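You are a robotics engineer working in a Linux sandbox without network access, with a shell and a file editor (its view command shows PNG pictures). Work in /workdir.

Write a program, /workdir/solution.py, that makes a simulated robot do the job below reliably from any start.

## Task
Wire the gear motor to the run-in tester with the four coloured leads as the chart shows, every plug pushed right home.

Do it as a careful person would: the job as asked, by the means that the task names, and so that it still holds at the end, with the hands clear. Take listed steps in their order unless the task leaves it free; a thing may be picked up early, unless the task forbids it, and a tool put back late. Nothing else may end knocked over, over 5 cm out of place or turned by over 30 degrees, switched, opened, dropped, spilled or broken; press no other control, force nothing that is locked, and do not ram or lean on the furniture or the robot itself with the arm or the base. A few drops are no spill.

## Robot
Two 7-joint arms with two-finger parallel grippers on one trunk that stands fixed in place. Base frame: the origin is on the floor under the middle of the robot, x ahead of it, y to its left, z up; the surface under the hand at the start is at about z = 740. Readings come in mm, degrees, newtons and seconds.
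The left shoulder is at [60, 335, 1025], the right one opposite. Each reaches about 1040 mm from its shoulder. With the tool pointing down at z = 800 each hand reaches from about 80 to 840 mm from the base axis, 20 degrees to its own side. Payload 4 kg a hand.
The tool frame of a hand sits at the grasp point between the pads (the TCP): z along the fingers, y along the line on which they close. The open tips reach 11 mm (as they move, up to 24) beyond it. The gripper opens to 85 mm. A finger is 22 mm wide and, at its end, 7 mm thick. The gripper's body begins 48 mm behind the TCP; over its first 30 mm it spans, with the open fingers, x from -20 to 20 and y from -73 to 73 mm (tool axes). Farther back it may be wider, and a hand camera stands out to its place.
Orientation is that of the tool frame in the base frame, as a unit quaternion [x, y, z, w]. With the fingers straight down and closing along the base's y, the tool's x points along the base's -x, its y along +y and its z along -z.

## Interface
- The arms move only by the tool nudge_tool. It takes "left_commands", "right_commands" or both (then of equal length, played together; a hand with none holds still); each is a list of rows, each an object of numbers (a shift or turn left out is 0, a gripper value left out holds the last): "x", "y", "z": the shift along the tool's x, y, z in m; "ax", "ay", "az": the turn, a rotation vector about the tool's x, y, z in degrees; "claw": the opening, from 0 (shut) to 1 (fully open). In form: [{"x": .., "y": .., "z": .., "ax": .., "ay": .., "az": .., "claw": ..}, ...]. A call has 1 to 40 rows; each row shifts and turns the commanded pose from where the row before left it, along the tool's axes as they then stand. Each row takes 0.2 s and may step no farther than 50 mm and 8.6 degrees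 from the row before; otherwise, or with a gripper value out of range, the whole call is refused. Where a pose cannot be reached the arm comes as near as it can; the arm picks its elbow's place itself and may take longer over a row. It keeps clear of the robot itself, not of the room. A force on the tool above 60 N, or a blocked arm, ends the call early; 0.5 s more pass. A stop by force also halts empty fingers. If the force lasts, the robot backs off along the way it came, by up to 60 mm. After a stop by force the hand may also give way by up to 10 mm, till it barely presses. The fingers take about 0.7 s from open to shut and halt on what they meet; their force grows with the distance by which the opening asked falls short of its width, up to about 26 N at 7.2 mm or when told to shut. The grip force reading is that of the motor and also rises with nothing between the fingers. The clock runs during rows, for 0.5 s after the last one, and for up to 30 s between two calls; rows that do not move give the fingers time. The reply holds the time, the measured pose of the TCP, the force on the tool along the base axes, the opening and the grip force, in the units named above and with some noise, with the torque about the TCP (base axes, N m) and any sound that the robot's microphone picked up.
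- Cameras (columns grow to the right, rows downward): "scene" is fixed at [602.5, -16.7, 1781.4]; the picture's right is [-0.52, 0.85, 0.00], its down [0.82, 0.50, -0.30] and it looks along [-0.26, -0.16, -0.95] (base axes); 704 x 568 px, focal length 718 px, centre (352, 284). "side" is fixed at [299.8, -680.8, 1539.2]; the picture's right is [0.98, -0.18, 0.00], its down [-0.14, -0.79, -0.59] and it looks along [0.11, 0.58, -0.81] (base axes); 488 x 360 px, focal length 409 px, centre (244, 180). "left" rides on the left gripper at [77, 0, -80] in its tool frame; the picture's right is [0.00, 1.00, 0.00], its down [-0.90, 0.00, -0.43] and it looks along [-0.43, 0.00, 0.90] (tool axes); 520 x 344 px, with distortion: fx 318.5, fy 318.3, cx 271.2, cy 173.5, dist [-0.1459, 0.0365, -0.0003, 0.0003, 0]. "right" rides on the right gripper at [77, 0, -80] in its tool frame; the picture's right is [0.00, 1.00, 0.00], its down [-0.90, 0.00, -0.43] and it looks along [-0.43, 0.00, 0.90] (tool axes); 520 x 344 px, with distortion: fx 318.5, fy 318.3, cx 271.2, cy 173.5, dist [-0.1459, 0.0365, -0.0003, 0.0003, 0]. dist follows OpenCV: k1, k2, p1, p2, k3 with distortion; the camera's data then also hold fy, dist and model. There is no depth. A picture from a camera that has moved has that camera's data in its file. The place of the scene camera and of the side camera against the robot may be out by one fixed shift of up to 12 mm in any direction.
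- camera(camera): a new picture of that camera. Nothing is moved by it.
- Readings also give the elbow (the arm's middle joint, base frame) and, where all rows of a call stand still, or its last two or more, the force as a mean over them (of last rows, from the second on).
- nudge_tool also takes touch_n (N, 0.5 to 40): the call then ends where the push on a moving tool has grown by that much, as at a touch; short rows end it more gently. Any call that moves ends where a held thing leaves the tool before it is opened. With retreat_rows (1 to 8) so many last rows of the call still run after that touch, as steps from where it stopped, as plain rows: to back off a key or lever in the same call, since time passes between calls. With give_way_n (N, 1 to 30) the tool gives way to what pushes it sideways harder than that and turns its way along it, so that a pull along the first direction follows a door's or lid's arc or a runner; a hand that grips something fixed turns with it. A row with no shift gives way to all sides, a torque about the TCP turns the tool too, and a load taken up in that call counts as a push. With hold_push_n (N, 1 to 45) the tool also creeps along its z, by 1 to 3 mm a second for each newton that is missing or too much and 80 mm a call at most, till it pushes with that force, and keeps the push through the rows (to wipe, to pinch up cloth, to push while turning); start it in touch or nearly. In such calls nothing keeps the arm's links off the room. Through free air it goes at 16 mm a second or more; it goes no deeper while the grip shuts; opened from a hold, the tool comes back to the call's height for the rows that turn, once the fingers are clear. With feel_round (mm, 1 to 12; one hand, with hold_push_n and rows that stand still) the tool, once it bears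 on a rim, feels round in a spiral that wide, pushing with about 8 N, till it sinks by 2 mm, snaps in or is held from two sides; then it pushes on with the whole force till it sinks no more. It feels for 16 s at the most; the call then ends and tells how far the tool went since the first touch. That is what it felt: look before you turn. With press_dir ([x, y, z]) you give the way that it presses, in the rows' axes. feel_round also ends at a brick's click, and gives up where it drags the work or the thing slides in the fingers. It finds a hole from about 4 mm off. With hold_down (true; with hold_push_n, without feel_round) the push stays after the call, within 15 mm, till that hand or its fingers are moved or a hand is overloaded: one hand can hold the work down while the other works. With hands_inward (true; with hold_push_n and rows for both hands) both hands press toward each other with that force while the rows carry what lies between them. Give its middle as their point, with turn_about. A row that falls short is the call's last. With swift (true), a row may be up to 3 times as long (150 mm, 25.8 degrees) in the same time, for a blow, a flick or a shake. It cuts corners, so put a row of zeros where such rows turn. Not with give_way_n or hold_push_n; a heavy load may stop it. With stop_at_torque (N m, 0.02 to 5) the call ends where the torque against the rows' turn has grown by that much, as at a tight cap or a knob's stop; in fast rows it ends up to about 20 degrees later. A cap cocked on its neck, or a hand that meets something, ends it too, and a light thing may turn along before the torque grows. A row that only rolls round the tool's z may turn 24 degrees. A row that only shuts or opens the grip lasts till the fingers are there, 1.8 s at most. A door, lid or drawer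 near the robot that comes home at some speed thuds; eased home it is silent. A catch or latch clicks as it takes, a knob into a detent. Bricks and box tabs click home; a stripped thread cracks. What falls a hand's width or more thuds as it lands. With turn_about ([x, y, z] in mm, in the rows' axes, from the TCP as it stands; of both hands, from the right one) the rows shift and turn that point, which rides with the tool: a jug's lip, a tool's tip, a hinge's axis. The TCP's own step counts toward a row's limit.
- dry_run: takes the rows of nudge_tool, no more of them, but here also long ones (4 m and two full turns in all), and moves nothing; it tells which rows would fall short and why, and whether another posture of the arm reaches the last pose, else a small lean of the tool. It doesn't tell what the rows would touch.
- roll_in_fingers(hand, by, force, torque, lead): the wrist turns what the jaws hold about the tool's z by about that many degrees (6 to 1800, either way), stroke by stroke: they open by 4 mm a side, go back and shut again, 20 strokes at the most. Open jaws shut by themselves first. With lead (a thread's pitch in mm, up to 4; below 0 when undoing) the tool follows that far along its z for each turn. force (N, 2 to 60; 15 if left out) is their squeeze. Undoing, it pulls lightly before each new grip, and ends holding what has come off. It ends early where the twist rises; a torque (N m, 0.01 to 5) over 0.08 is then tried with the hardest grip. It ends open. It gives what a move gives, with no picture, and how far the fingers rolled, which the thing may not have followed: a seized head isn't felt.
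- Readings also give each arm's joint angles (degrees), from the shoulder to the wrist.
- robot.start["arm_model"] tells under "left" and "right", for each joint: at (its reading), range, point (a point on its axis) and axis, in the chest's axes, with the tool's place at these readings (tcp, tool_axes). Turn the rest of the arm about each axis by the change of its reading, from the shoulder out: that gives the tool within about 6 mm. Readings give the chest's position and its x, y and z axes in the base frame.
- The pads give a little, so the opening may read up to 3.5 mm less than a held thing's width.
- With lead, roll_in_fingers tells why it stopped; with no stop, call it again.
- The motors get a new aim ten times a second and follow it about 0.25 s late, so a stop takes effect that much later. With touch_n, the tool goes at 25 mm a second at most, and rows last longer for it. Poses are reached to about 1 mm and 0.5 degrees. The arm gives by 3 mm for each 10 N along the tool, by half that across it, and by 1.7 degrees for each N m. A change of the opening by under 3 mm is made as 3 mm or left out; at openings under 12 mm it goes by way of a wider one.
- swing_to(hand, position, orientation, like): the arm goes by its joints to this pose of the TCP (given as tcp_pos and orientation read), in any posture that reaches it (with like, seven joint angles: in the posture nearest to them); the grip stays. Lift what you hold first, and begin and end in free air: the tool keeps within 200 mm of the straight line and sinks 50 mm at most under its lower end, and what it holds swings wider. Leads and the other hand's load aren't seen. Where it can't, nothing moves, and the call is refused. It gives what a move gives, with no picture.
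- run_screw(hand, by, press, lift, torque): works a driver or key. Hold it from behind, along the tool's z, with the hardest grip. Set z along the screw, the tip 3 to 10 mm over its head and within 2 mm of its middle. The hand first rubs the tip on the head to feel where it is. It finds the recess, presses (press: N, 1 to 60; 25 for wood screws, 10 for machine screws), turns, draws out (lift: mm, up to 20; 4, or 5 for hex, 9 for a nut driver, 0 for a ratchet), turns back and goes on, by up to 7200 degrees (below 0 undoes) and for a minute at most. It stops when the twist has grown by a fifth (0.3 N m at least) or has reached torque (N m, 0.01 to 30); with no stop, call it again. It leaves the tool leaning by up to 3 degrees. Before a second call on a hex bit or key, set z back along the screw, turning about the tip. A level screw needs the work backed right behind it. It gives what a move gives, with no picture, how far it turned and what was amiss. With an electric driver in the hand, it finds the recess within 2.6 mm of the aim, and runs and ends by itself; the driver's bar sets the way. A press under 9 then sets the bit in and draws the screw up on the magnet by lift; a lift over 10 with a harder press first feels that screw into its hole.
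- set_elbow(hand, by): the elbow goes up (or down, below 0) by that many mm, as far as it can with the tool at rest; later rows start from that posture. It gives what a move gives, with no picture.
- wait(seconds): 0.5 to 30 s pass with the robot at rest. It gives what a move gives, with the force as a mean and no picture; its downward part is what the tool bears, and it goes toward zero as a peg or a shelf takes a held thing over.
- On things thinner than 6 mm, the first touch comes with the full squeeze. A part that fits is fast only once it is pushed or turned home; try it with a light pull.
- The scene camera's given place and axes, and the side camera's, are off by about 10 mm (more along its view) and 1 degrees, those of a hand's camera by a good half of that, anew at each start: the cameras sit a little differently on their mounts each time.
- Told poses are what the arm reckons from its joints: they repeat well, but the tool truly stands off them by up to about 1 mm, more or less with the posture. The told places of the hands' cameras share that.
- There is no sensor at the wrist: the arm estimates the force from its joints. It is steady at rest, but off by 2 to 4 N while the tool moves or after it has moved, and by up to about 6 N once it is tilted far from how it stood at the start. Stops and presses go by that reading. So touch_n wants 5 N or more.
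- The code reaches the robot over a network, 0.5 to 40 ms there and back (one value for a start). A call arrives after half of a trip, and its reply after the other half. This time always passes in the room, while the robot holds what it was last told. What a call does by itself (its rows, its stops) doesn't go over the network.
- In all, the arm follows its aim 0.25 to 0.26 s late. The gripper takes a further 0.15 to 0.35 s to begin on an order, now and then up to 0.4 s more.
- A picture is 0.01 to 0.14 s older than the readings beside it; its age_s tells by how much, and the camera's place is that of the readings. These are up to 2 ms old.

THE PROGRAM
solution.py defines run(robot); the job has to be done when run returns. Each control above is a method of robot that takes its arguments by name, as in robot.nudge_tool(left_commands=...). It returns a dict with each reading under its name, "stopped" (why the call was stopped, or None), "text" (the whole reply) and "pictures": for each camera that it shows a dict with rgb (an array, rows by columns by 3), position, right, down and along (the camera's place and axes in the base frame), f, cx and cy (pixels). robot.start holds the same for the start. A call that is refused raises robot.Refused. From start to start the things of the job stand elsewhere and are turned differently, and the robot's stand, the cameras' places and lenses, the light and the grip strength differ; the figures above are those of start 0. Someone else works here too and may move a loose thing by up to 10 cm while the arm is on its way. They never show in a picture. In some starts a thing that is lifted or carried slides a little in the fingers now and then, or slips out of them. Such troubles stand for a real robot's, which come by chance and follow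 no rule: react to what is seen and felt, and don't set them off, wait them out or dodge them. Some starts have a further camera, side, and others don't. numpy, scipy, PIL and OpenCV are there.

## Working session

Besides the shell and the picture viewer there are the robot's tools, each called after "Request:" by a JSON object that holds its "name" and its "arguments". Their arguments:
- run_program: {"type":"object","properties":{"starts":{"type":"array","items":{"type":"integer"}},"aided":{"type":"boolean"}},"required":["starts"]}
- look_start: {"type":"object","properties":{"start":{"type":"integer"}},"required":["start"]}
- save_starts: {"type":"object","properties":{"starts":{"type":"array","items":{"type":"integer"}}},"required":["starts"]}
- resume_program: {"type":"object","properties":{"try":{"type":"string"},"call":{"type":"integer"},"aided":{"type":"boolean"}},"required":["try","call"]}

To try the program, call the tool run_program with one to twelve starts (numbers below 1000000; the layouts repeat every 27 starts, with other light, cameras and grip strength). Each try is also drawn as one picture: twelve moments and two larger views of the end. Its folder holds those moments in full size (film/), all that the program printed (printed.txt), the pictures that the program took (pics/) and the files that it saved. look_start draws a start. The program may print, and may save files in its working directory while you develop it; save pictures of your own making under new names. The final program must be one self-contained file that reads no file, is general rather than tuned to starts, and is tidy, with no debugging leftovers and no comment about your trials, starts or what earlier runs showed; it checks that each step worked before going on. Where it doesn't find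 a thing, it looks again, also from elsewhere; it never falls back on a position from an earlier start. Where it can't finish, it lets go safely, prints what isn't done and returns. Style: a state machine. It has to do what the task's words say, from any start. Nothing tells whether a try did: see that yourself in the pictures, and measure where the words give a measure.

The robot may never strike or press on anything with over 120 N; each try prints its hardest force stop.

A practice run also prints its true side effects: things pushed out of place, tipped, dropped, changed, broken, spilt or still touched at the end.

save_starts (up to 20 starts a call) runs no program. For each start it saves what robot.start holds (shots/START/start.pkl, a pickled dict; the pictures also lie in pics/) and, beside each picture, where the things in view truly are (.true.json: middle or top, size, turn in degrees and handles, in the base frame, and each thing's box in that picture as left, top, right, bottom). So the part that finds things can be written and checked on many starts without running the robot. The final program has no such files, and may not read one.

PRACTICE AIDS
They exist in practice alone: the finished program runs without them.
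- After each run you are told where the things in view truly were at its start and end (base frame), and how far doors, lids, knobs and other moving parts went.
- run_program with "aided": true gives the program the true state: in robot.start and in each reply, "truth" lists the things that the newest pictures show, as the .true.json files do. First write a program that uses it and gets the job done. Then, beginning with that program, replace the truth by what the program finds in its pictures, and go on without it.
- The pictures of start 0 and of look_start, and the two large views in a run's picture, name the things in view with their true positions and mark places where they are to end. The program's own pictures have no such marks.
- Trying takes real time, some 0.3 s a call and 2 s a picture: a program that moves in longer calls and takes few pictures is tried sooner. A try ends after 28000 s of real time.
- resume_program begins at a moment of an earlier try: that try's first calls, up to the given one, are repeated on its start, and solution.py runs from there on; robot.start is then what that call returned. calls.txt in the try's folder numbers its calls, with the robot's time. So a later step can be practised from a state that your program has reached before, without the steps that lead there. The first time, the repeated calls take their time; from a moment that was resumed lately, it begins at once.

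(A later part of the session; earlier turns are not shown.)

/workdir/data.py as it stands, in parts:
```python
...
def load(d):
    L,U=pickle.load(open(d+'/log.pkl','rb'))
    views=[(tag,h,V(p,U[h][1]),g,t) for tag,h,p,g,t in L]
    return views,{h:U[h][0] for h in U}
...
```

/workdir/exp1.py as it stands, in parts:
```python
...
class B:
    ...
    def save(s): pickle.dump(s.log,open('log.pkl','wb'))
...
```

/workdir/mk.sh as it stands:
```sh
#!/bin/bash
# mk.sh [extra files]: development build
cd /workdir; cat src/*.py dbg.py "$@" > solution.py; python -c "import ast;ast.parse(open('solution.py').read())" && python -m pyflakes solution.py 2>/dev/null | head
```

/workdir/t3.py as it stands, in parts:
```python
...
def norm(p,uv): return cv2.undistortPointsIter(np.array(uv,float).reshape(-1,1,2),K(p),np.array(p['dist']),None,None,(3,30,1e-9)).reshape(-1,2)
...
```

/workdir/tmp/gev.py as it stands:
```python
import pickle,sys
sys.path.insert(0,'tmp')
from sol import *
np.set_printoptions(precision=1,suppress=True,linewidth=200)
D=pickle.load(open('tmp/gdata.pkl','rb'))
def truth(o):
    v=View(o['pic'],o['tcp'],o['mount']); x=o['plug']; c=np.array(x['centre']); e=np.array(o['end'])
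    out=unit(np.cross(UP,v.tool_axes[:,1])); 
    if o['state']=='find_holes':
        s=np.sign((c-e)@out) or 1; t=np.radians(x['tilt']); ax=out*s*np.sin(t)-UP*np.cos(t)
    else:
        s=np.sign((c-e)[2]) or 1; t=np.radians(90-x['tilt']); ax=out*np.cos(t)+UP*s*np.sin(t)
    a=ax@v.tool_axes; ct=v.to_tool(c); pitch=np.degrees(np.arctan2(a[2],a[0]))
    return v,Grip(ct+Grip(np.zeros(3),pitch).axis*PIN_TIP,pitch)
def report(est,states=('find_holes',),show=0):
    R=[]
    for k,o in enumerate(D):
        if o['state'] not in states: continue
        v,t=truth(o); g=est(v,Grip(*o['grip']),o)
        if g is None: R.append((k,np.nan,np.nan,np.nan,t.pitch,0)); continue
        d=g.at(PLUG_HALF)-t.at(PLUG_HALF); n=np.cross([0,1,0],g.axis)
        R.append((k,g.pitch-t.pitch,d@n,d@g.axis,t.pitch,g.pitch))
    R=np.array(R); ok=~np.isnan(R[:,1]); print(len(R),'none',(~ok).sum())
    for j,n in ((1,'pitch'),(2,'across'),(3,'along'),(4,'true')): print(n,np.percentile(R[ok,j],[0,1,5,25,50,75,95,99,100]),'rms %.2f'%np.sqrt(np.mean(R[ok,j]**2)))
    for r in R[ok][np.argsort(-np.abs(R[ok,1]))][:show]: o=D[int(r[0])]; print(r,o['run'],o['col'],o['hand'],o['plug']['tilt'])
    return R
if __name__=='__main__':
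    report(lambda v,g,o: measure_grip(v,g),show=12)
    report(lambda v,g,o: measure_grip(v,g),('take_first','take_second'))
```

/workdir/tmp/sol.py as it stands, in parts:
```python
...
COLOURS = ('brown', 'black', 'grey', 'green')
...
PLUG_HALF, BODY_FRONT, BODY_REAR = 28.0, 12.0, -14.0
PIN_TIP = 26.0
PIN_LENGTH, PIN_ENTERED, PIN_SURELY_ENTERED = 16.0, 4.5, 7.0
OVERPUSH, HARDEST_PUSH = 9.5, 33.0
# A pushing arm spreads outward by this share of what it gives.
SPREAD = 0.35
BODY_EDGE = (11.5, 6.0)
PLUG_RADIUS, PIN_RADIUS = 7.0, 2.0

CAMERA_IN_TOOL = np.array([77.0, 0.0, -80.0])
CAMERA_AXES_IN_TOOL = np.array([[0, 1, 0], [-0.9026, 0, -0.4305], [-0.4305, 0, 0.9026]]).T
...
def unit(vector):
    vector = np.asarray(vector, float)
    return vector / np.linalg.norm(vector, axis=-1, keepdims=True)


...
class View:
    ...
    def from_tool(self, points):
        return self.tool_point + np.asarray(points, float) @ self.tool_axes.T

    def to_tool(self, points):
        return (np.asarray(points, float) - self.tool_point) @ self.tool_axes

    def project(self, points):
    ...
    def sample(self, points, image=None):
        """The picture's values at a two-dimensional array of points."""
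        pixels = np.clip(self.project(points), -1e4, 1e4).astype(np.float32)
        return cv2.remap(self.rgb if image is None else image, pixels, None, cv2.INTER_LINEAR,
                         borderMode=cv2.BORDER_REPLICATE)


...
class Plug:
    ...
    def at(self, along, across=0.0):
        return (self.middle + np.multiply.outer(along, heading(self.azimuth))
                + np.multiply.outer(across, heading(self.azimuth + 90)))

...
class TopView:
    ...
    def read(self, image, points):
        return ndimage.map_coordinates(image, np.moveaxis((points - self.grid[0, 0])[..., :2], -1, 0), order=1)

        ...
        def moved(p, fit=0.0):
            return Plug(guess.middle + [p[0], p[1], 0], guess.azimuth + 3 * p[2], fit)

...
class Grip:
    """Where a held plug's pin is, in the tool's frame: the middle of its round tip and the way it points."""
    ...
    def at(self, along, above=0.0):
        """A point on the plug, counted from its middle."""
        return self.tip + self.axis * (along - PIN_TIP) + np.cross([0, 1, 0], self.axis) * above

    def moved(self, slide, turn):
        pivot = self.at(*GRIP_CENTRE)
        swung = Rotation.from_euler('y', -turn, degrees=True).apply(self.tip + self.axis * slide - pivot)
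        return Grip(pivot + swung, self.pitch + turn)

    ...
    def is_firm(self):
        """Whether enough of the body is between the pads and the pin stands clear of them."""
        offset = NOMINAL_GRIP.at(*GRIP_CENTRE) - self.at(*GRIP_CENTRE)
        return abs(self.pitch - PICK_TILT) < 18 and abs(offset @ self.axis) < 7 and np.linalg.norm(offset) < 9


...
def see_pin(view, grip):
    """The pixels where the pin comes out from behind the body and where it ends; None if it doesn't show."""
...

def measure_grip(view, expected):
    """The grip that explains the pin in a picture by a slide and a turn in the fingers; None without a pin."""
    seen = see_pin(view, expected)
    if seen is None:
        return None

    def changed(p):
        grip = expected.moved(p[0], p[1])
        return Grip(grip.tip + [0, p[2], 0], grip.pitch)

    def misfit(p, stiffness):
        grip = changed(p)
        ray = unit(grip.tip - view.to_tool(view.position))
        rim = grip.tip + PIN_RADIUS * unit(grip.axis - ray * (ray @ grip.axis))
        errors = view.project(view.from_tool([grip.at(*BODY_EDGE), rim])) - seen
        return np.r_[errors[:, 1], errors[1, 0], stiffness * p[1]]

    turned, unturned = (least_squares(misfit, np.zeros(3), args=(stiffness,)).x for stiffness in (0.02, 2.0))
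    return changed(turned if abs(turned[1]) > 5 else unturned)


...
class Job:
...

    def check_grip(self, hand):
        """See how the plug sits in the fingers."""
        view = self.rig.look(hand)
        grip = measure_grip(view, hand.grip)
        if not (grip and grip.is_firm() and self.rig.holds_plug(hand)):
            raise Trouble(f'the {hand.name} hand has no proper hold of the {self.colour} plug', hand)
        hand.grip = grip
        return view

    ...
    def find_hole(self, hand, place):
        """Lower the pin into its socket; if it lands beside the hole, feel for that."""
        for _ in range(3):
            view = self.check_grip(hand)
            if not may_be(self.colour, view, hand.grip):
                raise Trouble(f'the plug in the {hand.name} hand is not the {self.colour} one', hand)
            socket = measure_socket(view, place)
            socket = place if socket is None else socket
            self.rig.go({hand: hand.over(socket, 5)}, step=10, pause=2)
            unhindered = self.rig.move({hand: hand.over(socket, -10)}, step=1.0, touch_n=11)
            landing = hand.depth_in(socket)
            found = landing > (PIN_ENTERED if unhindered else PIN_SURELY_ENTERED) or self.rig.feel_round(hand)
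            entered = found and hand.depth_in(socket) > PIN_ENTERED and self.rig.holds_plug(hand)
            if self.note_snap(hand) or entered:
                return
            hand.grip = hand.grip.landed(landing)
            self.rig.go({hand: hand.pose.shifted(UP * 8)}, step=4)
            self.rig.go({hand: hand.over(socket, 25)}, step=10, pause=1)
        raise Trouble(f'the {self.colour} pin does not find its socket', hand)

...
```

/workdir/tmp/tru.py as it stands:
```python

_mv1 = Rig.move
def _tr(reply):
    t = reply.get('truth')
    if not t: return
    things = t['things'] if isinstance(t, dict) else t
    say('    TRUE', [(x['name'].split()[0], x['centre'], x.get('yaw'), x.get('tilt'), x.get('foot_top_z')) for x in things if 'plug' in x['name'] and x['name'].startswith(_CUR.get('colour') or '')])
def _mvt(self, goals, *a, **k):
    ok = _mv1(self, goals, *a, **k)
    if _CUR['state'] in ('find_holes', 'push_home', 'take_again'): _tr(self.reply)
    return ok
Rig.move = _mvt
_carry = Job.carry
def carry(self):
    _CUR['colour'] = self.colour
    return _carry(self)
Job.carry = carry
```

```bash
cd /workdir && cat > tmp/gev2.py <<'E'
from gev import *
def raw(view, expected, stiffness):
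    seen = see_pin(view, expected)
    if seen is None: return None
    def changed(p):
        grip = expected.moved(p[0], p[1]); return Grip(grip.tip + [0, p[2], 0], grip.pitch)
    def misfit(p):
        grip = changed(p); ray = unit(grip.tip - view.to_tool(view.position))
        rim = grip.tip + PIN_RADIUS * unit(grip.axis - ray * (ray @ grip.axis))
        errors = view.project(view.from_tool([grip.at(*BODY_EDGE), rim])) - seen
        return np.r_[errors[:, 1], errors[1, 0], stiffness * p[1]]
    return changed(least_squares(misfit, np.zeros(3)).x)
if __name__=='__main__':
  for st in (('find_holes',),('take_first','take_second')):
    R=report(lambda v,g,o: raw(v,g,0.02),st)
    for c in COLOURS:
        m=np.array([D[int(k)]['col']==c for k in R[:,0]]); print(c,np.nanpercentile(R[m,1],[1,10,50,90,99]))
  import matplotlib; matplotlib.use('Agg')
E
cd tmp && sed -i "s#sys.path.insert(0,'tmp')#sys.path.insert(0,'/workdir/tmp')#; s#'tmp/gdata.pkl'#'/workdir/tmp/gdata.pkl'#" gev.py && sed -i '/matplotlib/d' gev2.py && python3 gev2.py
cat > strips.py <<'E'
from gev import *
from PIL import Image
import random; random.seed(1)
S=[]
for col in COLOURS:
    ks=[o for o in D if o['state']=='find_holes' and o['col']==col]; random.shuffle(ks); row=[]
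    for o in ks[:9]:
        v,t=truth(o); c=v.project(v.from_tool(t.at(0))).astype(int)
        row.append(np.asarray(o['pic']['rgb'])[175-20:344, c[0]-36:c[0]+36])
    S.append(np.hstack(row))
im=Image.fromarray(np.vstack(S)); im.resize((im.width*2,im.height*2),Image.LANCZOS).save('/workdir/tmp/a.png')
E
python3 strips.py
```

```text
380 none 1
pitch [-1.5 -0.8 -0.1  1.1  1.9  2.6  3.8  5.1  5.9] rms 2.23
across [-8.2 -4.2 -2.6 -1.3 -0.6 -0.   1.4  4.4  5.2] rms 1.55
along [-3.4 -2.8 -1.3 -0.4  0.1  0.6  1.5  2.3  5.6] rms 0.97
true [39.  44.9 48.9 52.9 54.  54.4 56.2 63.9 66. ] rms 53.60
brown [-1.2 -0.2  1.1  2.3  4.3]
black [-0.4  1.1  2.1  3.2  5.1]
grey [-0.5  0.7  2.1  3.6  5.3]
green [0.1 0.7 2.1 3.4 4.8]
383 none 1
pitch [-20.7 -12.4  -3.5  -0.9   1.2   2.2   3.7   4.5  19.5] rms 3.22
across [-10.7  -4.1  -2.5  -1.3  -0.4   0.6   2.1   4.2   7.8] rms 1.73
along [-4.3 -3.  -1.8 -0.8 -0.1  0.4  1.8  2.7  4.7] rms 1.13
true [53.5 53.8 54.7 54.9 55.1 55.8 58.3 66.1 68. ] rms 55.70
brown [-12.5  -3.8  -1.4  -0.2   1.4]
black [-9.1 -1.2  1.1  2.2  3. ]
grey [-9.3 -1.   2.   3.6  5. ]
green [-16.    0.8   2.    3.6   6.1]
```

View /workdir/tmp/a.png

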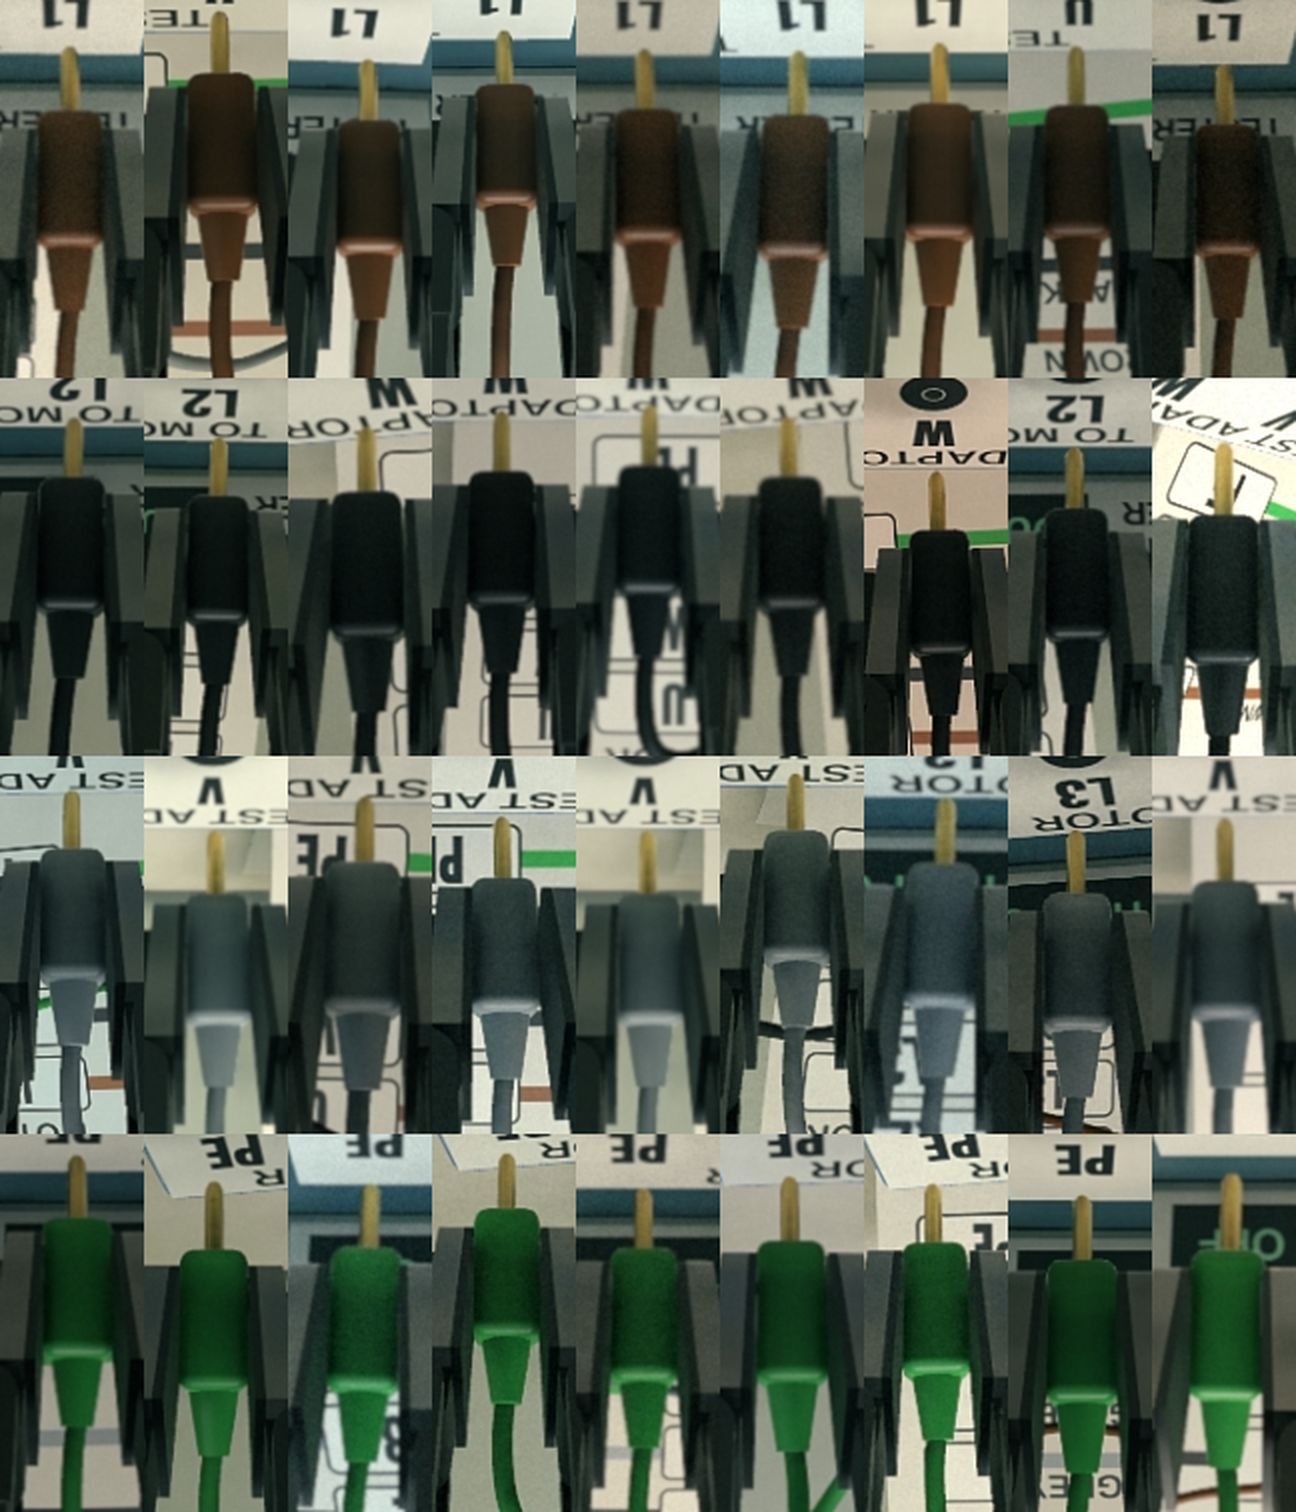

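```bash
cd /workdir/tmp && cat > gev3.py <<'E'
from gev import *
from gev2 import raw
def see_shoulder(view, grip):
    step=0.1
    along, across = np.arange(-20, -5, step), np.arange(-4, 4.1, 0.5)
    points = view.from_tool(grip.at(0, PLUG_RADIUS) + along[:, None, None] * grip.axis + across[:, None] * [0, 1, 0])
    light = np.log(view.sample(points).mean((1, 2)) + 10)
    fall = -ndimage.gaussian_filter1d(light, 3, order=1)/step
    k = fall.argmax()
    return view.project(points[k].mean(0)), fall[k], along[k]
F=[]
for k,o in enumerate(D):
    if o['state']!='find_holes': continue
    v,t=truth(o); e=Grip(*o['grip']); s=see_pin(v,e)
    if s is None: continue
    g=raw(v,e,0.02); px,st,al=see_shoulder(v,g)
    v.rgb=v.rgb[:1,:1]
    F.append(dict(k=k,v=v,t=t,e=e,s=s,px=px,st=st,al=al,col=o['col'],run=o['run'],hand=o['hand']))
pickle.dump(F,open('feat.pkl','wb'))
for c in COLOURS:
    print(c,np.percentile([f['al'] for f in F if f['col']==c],[0,2,10,50,90,98,100]),np.percentile([f['st']*10 for f in F if f['col']==c],[0,2,10,50,90,100]))
E
python3 gev3.py
cat > gev4.py <<'E'
import pickle,sys
sys.path.insert(0,'/workdir/tmp')
from sol import *
np.set_printoptions(precision=1,suppress=True,linewidth=200)
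F=pickle.load(open('/workdir/tmp/feat.pkl','rb'))
def est(f,edge,sh,ks,kl,w):
    view,expected=f['v'],f['e']
    def changed(p):
        grip = expected.moved(p[0], p[1]); return Grip(grip.at(PIN_TIP,p[3]) + [0, p[2], 0], grip.pitch)
    def misfit(p):
        grip = changed(p); ray = unit(grip.tip - view.to_tool(view.position))
        rim = grip.tip + PIN_RADIUS * unit(grip.axis - ray * (ray @ grip.axis))
        errors = view.project(view.from_tool([grip.at(edge,6), rim, grip.at(sh,7)])) - np.vstack([f['s'],f['px']])
        return np.r_[errors[:, 1]*[1,1,w], errors[1, 0], ks * p[1], kl*p[3]]
    return changed(least_squares(misfit, np.zeros(4)).x)
def rep(*a,show=0):
    R=[]
    for f in F:
        g=est(f,*a); t=f['t']; d=g.at(PLUG_HALF)-t.at(PLUG_HALF); n=np.cross([0,1,0],g.axis); R.append((g.pitch-t.pitch,d@n,d@g.axis))
    R=np.array(R); print(a)
    for j,n in enumerate(('pitch','across','along')): print('  ',n,np.percentile(R[:,j],[0,1,5,50,95,99,100]),'rms %.2f'%np.sqrt(np.mean(R[:,j]**2)))
    for k in np.argsort(-np.abs(R[:,1]))[:show]: f=F[k]; print(R[k],f['k'],f['run'],f['col'],f['hand'],round(f['al'],1),round(f['t'].pitch),f['e'].tip,round(f['e'].pitch),f['t'].tip)
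if __name__=='__main__':
    rep(11.5,-12,0.02,10,0); rep(11.9,-12,0.02,10,0,show=10); rep(11.9,-12,0.1,10,0)
E
python3 gev4.py
```

```text
brown [-15.1 -15.1 -14.7 -14.1 -13.5 -13.2 -13. ] [5.  5.1 5.3 5.9 6.6 7.7]
black [-15.9 -15.8 -15.4 -15.  -14.5 -14.3 -14.1] [ 1.2  5.7  6.5  7.8  9.3 10.8]
grey [-17.5 -16.4 -15.  -14.4 -13.9 -13.5 -13.4] [2.  2.3 3.9 4.6 5.4 6.6]
green [-15.8 -15.4 -15.2 -14.6 -14.1 -13.8 -13.5] [3.9 4.3 4.7 5.3 5.9 6.4]
(11.5, -12, 0.02, 10, 0)
   pitch [-1.5 -0.8 -0.1  1.9  3.8  5.1  5.9] rms 2.23
   across [-8.2 -4.2 -2.6 -0.6  1.4  4.4  5.2] rms 1.55
   along [-3.4 -2.8 -1.3  0.1  1.5  2.3  5.6] rms 0.97
(11.9, -12, 0.02, 10, 0)
   pitch [-3.  -2.2 -1.5  0.4  2.3  3.6  4.6] rms 1.28
   across [-7.5 -3.5 -1.6  0.3  2.2  5.3  6.1] rms 1.47
   along [-3.7 -3.2 -1.8 -0.3  1.   1.8  4.9] rms 1.00
[-1.8 -7.5  4.9] 16 024_start55 grey left -17.5 66 [ 5.8  0.4 51.1] 66 [11.3  0.1 43. ]
[ 3.1  6.1 -3.3] 370 030_start120 grey left -13.4 50 [16.   0.8 41.7] 55 [13.7  0.  47. ]
[ 2.2  5.7 -3.7] 208 028_start121 brown left -13.0 51 [15.3  0.6 42.2] 55 [13.3 -0.6 47.7]
[ 3.2  5.5 -3.1] 173 028_start111 green right -13.6 52 [15.2  0.4 41.2] 55 [12.9 -0.4 47.2]
[ 0.9  5.4 -2.8] 159 028_start111 brown right -13.7 55 [13.  -0.3 43.2] 55 [10.   0.1 49.1]
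[ 2.2  5.2 -1.9] 356 030_start119 green left -13.5 54 [15.6 -0.1 41.5] 55 [11.5 -1.3 46.6]
[ 2.5  5.2 -3.5] 318 030_start115 brown right -13.2 53 [12.2  0.7 43.4] 55 [ 9.6 -0.2 49.5]
[ 3.6  5.1 -1.6] 30 024_start56 black left -14.5 52 [14.7  0.5 42.2] 55 [11.2 -0.4 47. ]
[ 2.2  5.  -2.9] 445 030_start127 brown right -13.3 55 [12.   0.  42.6] 55 [ 8.8  0.1 49.2]
[ 3.2  4.7 -2.6] 439 030_start127 black left -14.1 50 [15.7 -0.1 42.1] 55 [14.5 -0.5 46.9]
(11.9, -12, 0.1, 10, 0)
   pitch [-2.8 -2.1 -1.5  0.5  2.3  3.9  4.5] rms 1.28
   across [-7.6 -3.6 -1.7  0.2  2.2  5.3  6. ] rms 1.47
   along [-3.7 -3.2 -1.8 -0.3  1.1  1.9  4.9] rms 1.00
```

```bash
cd /workdir/tmp && cat > gev5.py <<'E'
from gev4 import *
rep(12.0,-14.5,0.1,0.3,1,show=8)
rep(12.0,-14.5,0.1,0.15,1)
rep(12.0,-14.5,0.1,0.5,1)
rep(12.0,-14.2,0.1,0.3,1)
rep(12.0,-14.8,0.1,0.3,1)
E
python3 gev5.py
```

```text
(12.0, -14.5, 0.1, 0.3, 1)
   pitch [-4.6 -2.3 -1.   1.1  3.4  5.3  5.9] rms 1.70
   across [-5.8 -3.8 -3.1 -1.3  0.7  1.9  3.5] rms 1.74
   along [-2.  -1.7 -1.   0.4  1.5  2.   2.7] rms 0.84
[-1.2 -5.8  1. ] 601 033_start136 grey right -14.5 54 [13.1 -0.6 48.7] 55 [17.3  0.8 44.5]
[ 4.5 -4.7  1. ] 485 033_start130 grey right -14.6 54 [ 8.4  0.1 48.8] 55 [ 9.8 -0.1 47.5]
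[ 1.4 -4.3  2. ] 60 024_start59 grey left -13.8 54 [ 9.   1.  51.2] 55 [10.1 -0.1 49.5]
[ 0.1 -3.8 -0.3] 125 024_start74 green left -15.2 45 [10.2 -0.2 43.8] 48 [14.  -0.3 39.4]
[ 1.8 -3.8  1. ] 489 033_start130 brown right -13.9 54 [10.1 -0.8 45.8] 55 [11.4  0.3 45.6]
[ 2.4 -3.8  0.3] 686 033_start143 grey right -14.4 54 [ 8.8  0.1 49. ] 55 [ 9.8 -0.4 48.1]
[-0.3 -3.7  1.7] 18 024_start55 grey right -14.8 53 [ 8.9  0.6 50.5] 55 [11.6 -0.1 46.6]
[ 1.7 -3.6 -0.3] 466 030_start129 grey right -14.3 55 [11.6 -0.2 47.5] 55 [12.9 -0.2 47.9]
(12.0, -14.5, 0.1, 0.15, 1)
   pitch [-3.6 -3.  -2.1  0.   1.9  3.3  4.4] rms 1.25
   across [-6.6 -5.6 -4.6 -2.2  0.2  0.9  2.4] rms 2.61
   along [-1.9 -1.1 -0.6  0.8  2.1  2.6  3.5] rms 1.16
(12.0, -14.5, 0.1, 0.5, 1)
   pitch [-5.6 -2.4 -0.8  1.5  3.8  6.3  7.2] rms 2.13
   across [-5.4 -3.6 -2.5 -0.9  1.1  2.5  3.9] rms 1.45
   along [-2.5 -2.3 -1.2  0.1  1.3  1.7  2.9] rms 0.81
(12.0, -14.2, 0.1, 0.3, 1)
   pitch [-5.  -2.6 -1.3  0.7  3.   4.9  5.6] rms 1.50
   across [-5.1 -3.1 -2.4 -0.6  1.4  2.6  4.1] rms 1.35
   along [-2.3 -2.  -1.3  0.1  1.2  1.7  2.4] rms 0.78
(12.0, -14.8, 0.1, 0.3, 1)
   pitch [-4.2 -1.9 -0.6  1.4  3.8  5.8  6.2] rms 1.95
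   across [-6.4 -4.5 -3.8 -1.9  0.   1.2  2.8] rms 2.27
   along [-1.7 -1.4 -0.7  0.7  1.8  2.3  3. ] rms 1.00
```

```bash
cd /workdir/tmp && cat > gev5.py <<'E'
from gev4 import *
rep(12.0,-14.0,0.1,0.2,1,show=6)
rep(12.0,-13.8,0.1,0.1,1)
rep(12.0,-13.9,0.1,0.15,1)
rep(12.1,-14.0,0.05,0.2,1)
rep(12.0,-14.0,0.1,0.2,0.7)
E
python3 gev5.py
```

```text
(12.0, -14.0, 0.1, 0.2, 1)
   pitch [-3.4 -2.5 -1.6  0.3  2.4  3.9  4.4] rms 1.24
   across [-4.8 -3.3 -2.5 -0.3  1.9  2.5  4.3] rms 1.40
   along [-2.7 -1.9 -1.5 -0.1  1.1  1.6  2.5] rms 0.81
[-1.9 -4.8  0.5] 601 033_start136 grey right -14.5 54 [13.1 -0.6 48.7] 55 [17.3  0.8 44.5]
[ 3.5  4.3 -1.2] 30 024_start56 black left -14.5 52 [14.7  0.5 42.2] 55 [11.2 -0.4 47. ]
[ 3.6 -3.9  0.6] 485 033_start130 grey right -14.6 54 [ 8.4  0.1 48.8] 55 [ 9.8 -0.1 47.5]
[ 0.  -3.9  1.8] 60 024_start59 grey left -13.8 54 [ 9.   1.  51.2] 55 [10.1 -0.1 49.5]
[ 0.5 -3.4  0.8] 489 033_start130 brown right -13.9 54 [10.1 -0.8 45.8] 55 [11.4  0.3 45.6]
[ 0.5 -3.3  0.5] 699 044_start236176 brown left -13.4 53 [11.3  0.9 46.1] 55 [12.6  0.2 46.8]
(12.0, -13.8, 0.1, 0.1, 1)
   pitch [-4.  -3.4 -2.1  0.2  2.3  4.1  5.6] rms 1.41
   across [-4.3 -3.8 -2.7  0.1  3.1  3.8  4.6] rms 1.83
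   along [-3.8 -3.  -2.  -0.4  1.2  1.6  2.7] rms 1.08
(12.0, -13.9, 0.1, 0.15, 1)
   pitch [-3.1 -2.7 -1.9  0.2  2.   3.4  4.7] rms 1.25
   across [-4.6 -3.6 -2.6 -0.2  2.3  3.   4.4] rms 1.55
   along [-3.  -2.2 -1.6 -0.2  1.1  1.6  2.6] rms 0.90
(12.1, -14.0, 0.05, 0.2, 1)
   pitch [-3.9 -3.1 -2.1 -0.2  2.   3.5  4.3] rms 1.25
   across [-5.2 -3.6 -2.8 -0.6  1.6  2.2  4.1] rms 1.49
   along [-2.5 -1.8 -1.4  0.1  1.2  1.6  2.6] rms 0.80
(12.0, -14.0, 0.1, 0.2, 0.7)
   pitch [-3.3 -2.5 -1.7  0.2  2.4  3.8  4.4] rms 1.24
   across [-4.7 -2.9 -2.2 -0.2  1.8  2.8  4.4] rms 1.31
   along [-2.6 -1.9 -1.5 -0.1  1.   1.5  2.4] rms 0.80
```

```bash
cd /workdir/tmp && cat > gev6.py <<'E'
from gev import *
from gev2 import raw
step=0.1
along, across = np.arange(-19, -10, step), np.arange(-4, 4.1, 0.5)
V={}
for k,o in enumerate(D):
    if o['state']!='find_holes': continue
    v,t=truth(o); e=Grip(*o['grip']); g=raw(v,e,0.1)
    if g is None: continue
    pts = v.from_tool(g.at(0, PLUG_RADIUS) + along[:, None, None] * g.axis + across[:, None] * [0, 1, 0])
    lin=v.sample(pts).mean((1,2))
    # true shoulder line, slid so that the true tip projects on the seen tip
    tip_err=(v.project(v.from_tool(g.tip))-v.project(v.from_tool(t.tip)))[1]
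    rows=v.project(pts.mean(1))[:,1]; ref=v.project(v.from_tool(t.at(-14,7)))[1]+tip_err
    for n,val in dict(log=-ndimage.gaussian_filter1d(np.log(lin+10),3,order=1),lin=-ndimage.gaussian_filter1d(lin,3,order=1),lin6=-ndimage.gaussian_filter1d(lin,6,order=1),sq=-ndimage.gaussian_filter1d(lin**2,3,order=1),ridge=-ndimage.gaussian_filter1d(lin,6,order=2)).items():
        V.setdefault(n,[]).append((COLOURS.index(o['col']),rows[val.argmax()]-ref,along[val.argmax()]))
for n,R in V.items():
    R=np.array(R); print(n,np.percentile(R[:,1],[0,1,5,50,95,99,100]),'sd %.2f'%R[:,1].std(),[round(np.median(R[R[:,0]==c,1]),1) for c in range(4)],np.percentile(R[:,2],[0,50,100]))
E
python3 gev6.py
```

```text
log [-4.4 -2.8 -2.1 -0.3  2.   3.1  4.1] sd 1.30 [np.float64(-0.3), np.float64(0.5), np.float64(-1.2), np.float64(-0.2)] [-17.5 -14.5 -13. ]
lin [-3.6 -1.4 -0.6  1.   2.7  3.9  4.4] sd 1.04 [np.float64(0.9), np.float64(1.1), np.float64(0.7), np.float64(1.2)] [-17.5 -15.  -13.2]
lin6 [-10.2  -1.7  -1.    0.1   1.8   2.7   3.6] sd 1.03 [np.float64(-0.0), np.float64(0.3), np.float64(-0.0), np.float64(0.3)] [-17.2 -14.7 -10.8]
sq [-10.2  -0.5   0.    1.3   2.9   4.2   4.6] sd 1.08 [np.float64(1.1), np.float64(1.3), np.float64(1.3), np.float64(1.5)] [-17.5 -15.1 -10.8]
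ridge [0.5 1.2 1.6 2.9 4.5 5.7 6.1] sd 0.90 [np.float64(2.7), np.float64(2.7), np.float64(3.3), np.float64(3.1)] [-17.9 -15.8 -14. ]
```

```bash
cd /workdir/tmp && python3 - <<'E'
s=open('gev3.py').read()
s=s.replace("np.arange(-20, -5, step)","np.arange(-20, -11, step)").replace("light = np.log(view.sample(points).mean((1, 2)) + 10)","light = view.sample(points).mean((1, 2))").replace("gaussian_filter1d(light, 3, order=1)","gaussian_filter1d(light, 6, order=2)")
open('gev3.py','w').write(s)
s=open('gev4.py').read()
s=s.replace("grip.at(sh,7)","grip.at(-14,sh)")
open('gev4.py','w').write(s)
E
python3 gev3.py; cat > gev5.py <<'E'
from gev4 import *
rep(12.0,4.5,0.1,0.2,1,show=5)
rep(12.0,4.0,0.1,0.2,1)
rep(12.0,5.0,0.1,0.2,1)
rep(12.0,4.5,0.1,0.3,1)
E
python3 gev5.py
```

```text
brown [-16.  -15.9 -15.6 -15.3 -14.9 -14.5 -14. ] [27.4 32.9 46.6 58.4 71.5 90.3]
black [-16.5 -16.3 -16.1 -15.8 -15.5 -15.2 -14.7] [ 3.5 30.5 45.5 61.1 77.8 95.7]
grey [-18.  -17.  -16.6 -16.1 -15.6 -15.2 -14.9] [12.3 21.8 38.5 52.5 65.6 72.5]
green [-16.7 -16.4 -16.2 -15.9 -15.6 -15.2 -14.9] [24.  30.6 41.  51.9 63.9 81.5]
(12.0, 4.5, 0.1, 0.2, 1)
   pitch [-3.1 -2.5 -1.7  0.3  2.3  3.8  5.1] rms 1.26
   across [-1.1 -0.4  0.4  1.8  3.5  4.2  5.3] rms 2.13
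   along [-3.5 -2.9 -2.2 -1.1 -0.   0.5  0.7] rms 1.32
[ 3.   5.3 -2.9] 370 030_start120 grey left -15.0 50 [16.   0.8 41.7] 55 [13.7  0.  47. ]
[ 2.9  5.1 -2.9] 173 028_start111 green right -15.0 52 [15.2  0.4 41.2] 55 [12.9 -0.4 47.2]
[ 3.3  4.6 -1.3] 30 024_start56 black left -15.2 52 [14.7  0.5 42.2] 55 [11.2 -0.4 47. ]
[-1.3  4.3 -1.5] 746 044_start702437 green right -16.3 56 [11.5  0.1 47.7] 55 [10.8 -0.1 48.6]
[-1.4  4.2 -1.7] 347 030_start117 grey right -16.0 56 [12.4 -0.4 47.8] 55 [11.4  0.2 48.5]
(12.0, 4.0, 0.1, 0.2, 1)
   pitch [-3.1 -2.5 -1.7  0.3  2.3  3.9  5.1] rms 1.26
   across [-1.6 -0.7 -0.1  1.6  3.3  4.   5. ] rms 1.90
   along [-3.4 -2.7 -2.  -1.   0.2  0.6  1. ] rms 1.21
(12.0, 5.0, 0.1, 0.2, 1)
   pitch [-3.2 -2.5 -1.6  0.3  2.3  3.8  5. ] rms 1.25
   across [-0.6 -0.   0.6  2.1  3.7  4.5  5.7] rms 2.38
   along [-3.6 -3.  -2.3 -1.3 -0.1  0.4  0.5] rms 1.44
(12.0, 4.5, 0.1, 0.3, 1)
   pitch [-4.3 -3.1 -1.9 -0.2  1.9  3.4  4.4] rms 1.21
   across [-2.6 -0.8  0.2  1.6  3.1  3.9  5.5] rms 1.89
   along [-3.5 -2.9 -2.  -0.9  0.2  0.7  1.8] rms 1.19
```

```bash
cd /workdir/tmp && cat > gev5.py <<'E'
from gev4 import *
import gev4
s=open('gev4.py').read()
exec(s[s.index('def est'):s.index("if __name__")].replace("grip.at(-14,sh)","grip.at(*sh)"))
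rep(12.0,(-15.0,4.0),0.1,0.2,1,show=5)
rep(12.0,(-14.8,4.0),0.1,0.2,1)
rep(12.0,(-15.5,6.0),0.1,0.2,1)
rep(12.0,(-15.0,4.0),0.1,0.3,1)
E
python3 gev5.py
```

```text
(12.0, (-15.0, 4.0), 0.1, 0.2, 1)
   pitch [-3.  -2.8 -1.9  0.1  2.1  3.6  4.2] rms 1.23
   across [-4.3 -3.7 -3.  -1.5  0.2  0.9  2. ] rms 1.73
   along [-1.9 -1.2 -0.6  0.5  1.6  2.2  2.8] rms 0.85
[-2.4 -4.3  2.8] 16 024_start55 grey left -18.0 66 [ 5.8  0.4 51.1] 66 [11.3  0.1 43. ]
[-1.1 -4.3  2.8] 738 044_start702437 black right -16.3 64 [ 4.2 -0.3 55.8] 67 [ 8.3 -0.1 51.9]
[-2.8 -3.8  1.8] 613 033_start137 brown left -15.7 54 [ 9.   0.3 49.3] 55 [11.9  0.4 44.7]
[-0.1 -3.7  1. ] 146 028_start109 brown left -15.0 54 [10.9  0.6 45.2] 55 [11.5 -0.4 45.8]
[ 0.1 -3.6  1.4] 658 033_start141 brown left -14.9 54 [11.3  0.7 46.2] 55 [12.   0.3 47.6]
(12.0, (-14.8, 4.0), 0.1, 0.2, 1)
   pitch [-3.1 -2.6 -1.9  0.1  2.   3.6  4.3] rms 1.23
   across [-3.8 -3.1 -2.4 -0.9  0.8  1.5  2.6] rms 1.28
   along [-2.2 -1.5 -0.8  0.2  1.3  1.9  2.4] rms 0.72
(12.0, (-15.5, 6.0), 0.1, 0.2, 1)
   pitch [-2.8 -2.6 -1.7  0.3  2.4  3.7  4.3] rms 1.24
   across [-4.6 -3.9 -3.4 -1.8 -0.3  0.5  1.9] rms 2.00
   along [-1.8 -1.2 -0.4  0.6  1.8  2.2  2.6] rms 0.92
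(12.0, (-15.0, 4.0), 0.1, 0.3, 1)
   pitch [-3.2 -2.3 -1.2  0.6  2.6  4.3  5.1] rms 1.38
   across [-5.1 -3.4 -2.5 -1.1  0.4  1.2  2.8] rms 1.44
   along [-2.3 -1.7 -0.8  0.3  1.5  1.8  3.2] rms 0.77
```

```bash
cd /workdir && cp -r src tmp/src_bak6 && python3 - <<'E'
p='src/50_grip.py'; s=open(p).read()
i=s.index("def measure_grip(")
s=s[:i]+'''def see_glint(view, grip):
    """The pixel where the rounded rear of an upright plug's body catches the light."""
    along, across = np.arange(-20, -11, 0.1), np.arange(-4, 4.1, 0.5)
    points = view.from_tool(grip.at(0, PLUG_RADIUS) + along[:, None, None] * grip.axis + across[:, None] * [0, 1, 0])
    ridge = -ndimage.gaussian_filter1d(view.sample(points).mean((1, 2)), 6, order=2)
    return view.project(points[ridge.argmax()].mean(0))


def fit_grip(view, expected, seen):
    """The grip that explains the pixels of the pin's two ends, and of the glint if given, by a move in the fingers."""
    def changed(p):
        grip = expected.moved(p[0], p[1])
        return Grip(grip.at(PIN_TIP, p[2]) + [0, p[3], 0], grip.pitch)

    def misfit(p):
        grip = changed(p)
        ray = unit(grip.tip - view.to_tool(view.position))
        rim = grip.tip + PIN_RADIUS * unit(grip.axis - ray * (ray @ grip.axis))
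        errors = view.project(view.from_tool([grip.at(*BODY_EDGE), rim, grip.at(*BODY_GLINT)][:len(seen)])) - seen
        return np.r_[errors[:, 1], errors[1, 0], 0.1 * p[1], 0.2 * p[2]]

    return changed(least_squares(misfit, np.zeros(4)).x)


def measure_grip(view, expected, by_glint):
    """How a plug sits in the fingers; None if no pin shows. The glint also tells how far it is from the camera."""
    pin = see_pin(view, expected)
    if pin is None:
        return None
    rough = fit_grip(view, expected, pin)
    fine = fit_grip(view, expected, np.vstack([pin, see_glint(view, rough)])) if by_glint else rough
    return fine if np.linalg.norm(fine.tip - rough.tip) < 8 else rough


'''
open(p,'w').write(s)
p='src/10_head.py'; s=open(p).read()
old="""PIN_TIP = 26.0
PIN_LENGTH, PIN_ENTERED, PIN_SURELY_ENTERED = 16.0, 4.5, 7.0
OVERPUSH, HARDEST_PUSH = 9.5, 33.0
# A pushing arm spreads outward by this share of what it gives.
SPREAD = 0.35
BODY_EDGE = (11.5, 6.0)
PLUG_RADIUS, PIN_RADIUS = 7.0, 2.0
"""
new="""PIN_TIP = 26.0
# The body's front edge and the glint on its rear, as a camera on the hand sees them: along the plug and above it.
BODY_EDGE, BODY_GLINT = (12.0, 6.0), (-14.55, 4.0)
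PLUG_RADIUS, PIN_RADIUS = 7.0, 2.0
PIN_LENGTH, PIN_ENTERED, PIN_SURELY_ENTERED = 16.0, 4.5, 7.0
OVERPUSH, HARDEST_PUSH = 9.5, 33.0
# A pushing arm spreads outward by this share of what it gives.
SPREAD = 0.35
"""
assert old in s; open(p,'w').write(s.replace(old,new))
p='src/80_job.py'; s=open(p).read()
for old,new in [("    def check_grip(self, hand):","    def check_grip(self, hand, by_glint=False):"),
 ("measure_grip(view, hand.grip)","measure_grip(view, hand.grip, by_glint)"),
 ("""        for _ in range(3):
            view = self.check_grip(hand)
""","""        for attempt in range(3):
            view = self.check_grip(hand, by_glint=attempt == 0)
""")]:
    assert old in s; s=s.replace(old,new)
open(p,'w').write(s)
E
awk 'length>120{print FILENAME": "FNR}' src/*.py; cat src/*.py > tmp/sol.py; cd tmp && python3 - <<'E'
from gev import *
report(lambda v,g,o: measure_grip(v,g,True),show=3)
R=report(lambda v,g,o: measure_grip(v,g,False),('take_first','take_second'))
n=0
for o in D:
    v,t=truth(o); g=measure_grip(v,Grip(*o['grip']),o['state']=='find_holes')
    if not (g and g.is_firm()): print(o['run'],o['state'],o['col'],g,t, t.is_firm())
E
```

```text
380 none 1
pitch [-3.1 -2.5 -1.8 -0.6  0.2  0.9  2.2  3.6  4.5] rms 1.23
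across [-3.2 -2.2 -1.8 -0.7 -0.1  0.6  1.6  2.3  3.2] rms 0.99
along [-2.6 -1.8 -1.2 -0.7 -0.2  0.3  0.9  1.4  2. ] rms 0.71
true [39.  44.9 48.9 52.9 54.  54.4 56.2 63.9 66. ] rms 53.60
[737.    4.5   0.9  -0.   39.   43.5] 044_start702437 black left 16
[25.   4.3  2.3  0.6 42.9 47.3] 024_start56 grey left 12
[331.    3.9   0.9  -1.8  54.2  58.1] 030_start115 green right 1
383 none 1
pitch [-21.3 -13.5  -5.1  -2.6  -0.6   0.4   1.8   2.6  17. ] rms 3.28
across [-10.4  -3.4  -1.6  -0.2   0.7   1.8   3.4   5.8   9.5] rms 2.01
along [-4.9 -3.5 -2.4 -1.4 -0.7 -0.2  1.2  2.1  4. ] rms 1.33
true [53.5 53.8 54.7 54.9 55.1 55.8 58.3 66.1 68. ] rms 55.70
021_start7 find_holes black None Grip(tip=array([16.3, -0.3, 43.1]), pitch=np.float64(46.048801937737764)) True
028_start109 take_second black None Grip(tip=array([11.1, -0.3, 47.8]), pitch=np.float64(55.25501446787068)) True
```

```bash
cd /workdir && ./mk.sh tmp/tru.py && python3 -c "import solution"
```

```text
(no output)
```

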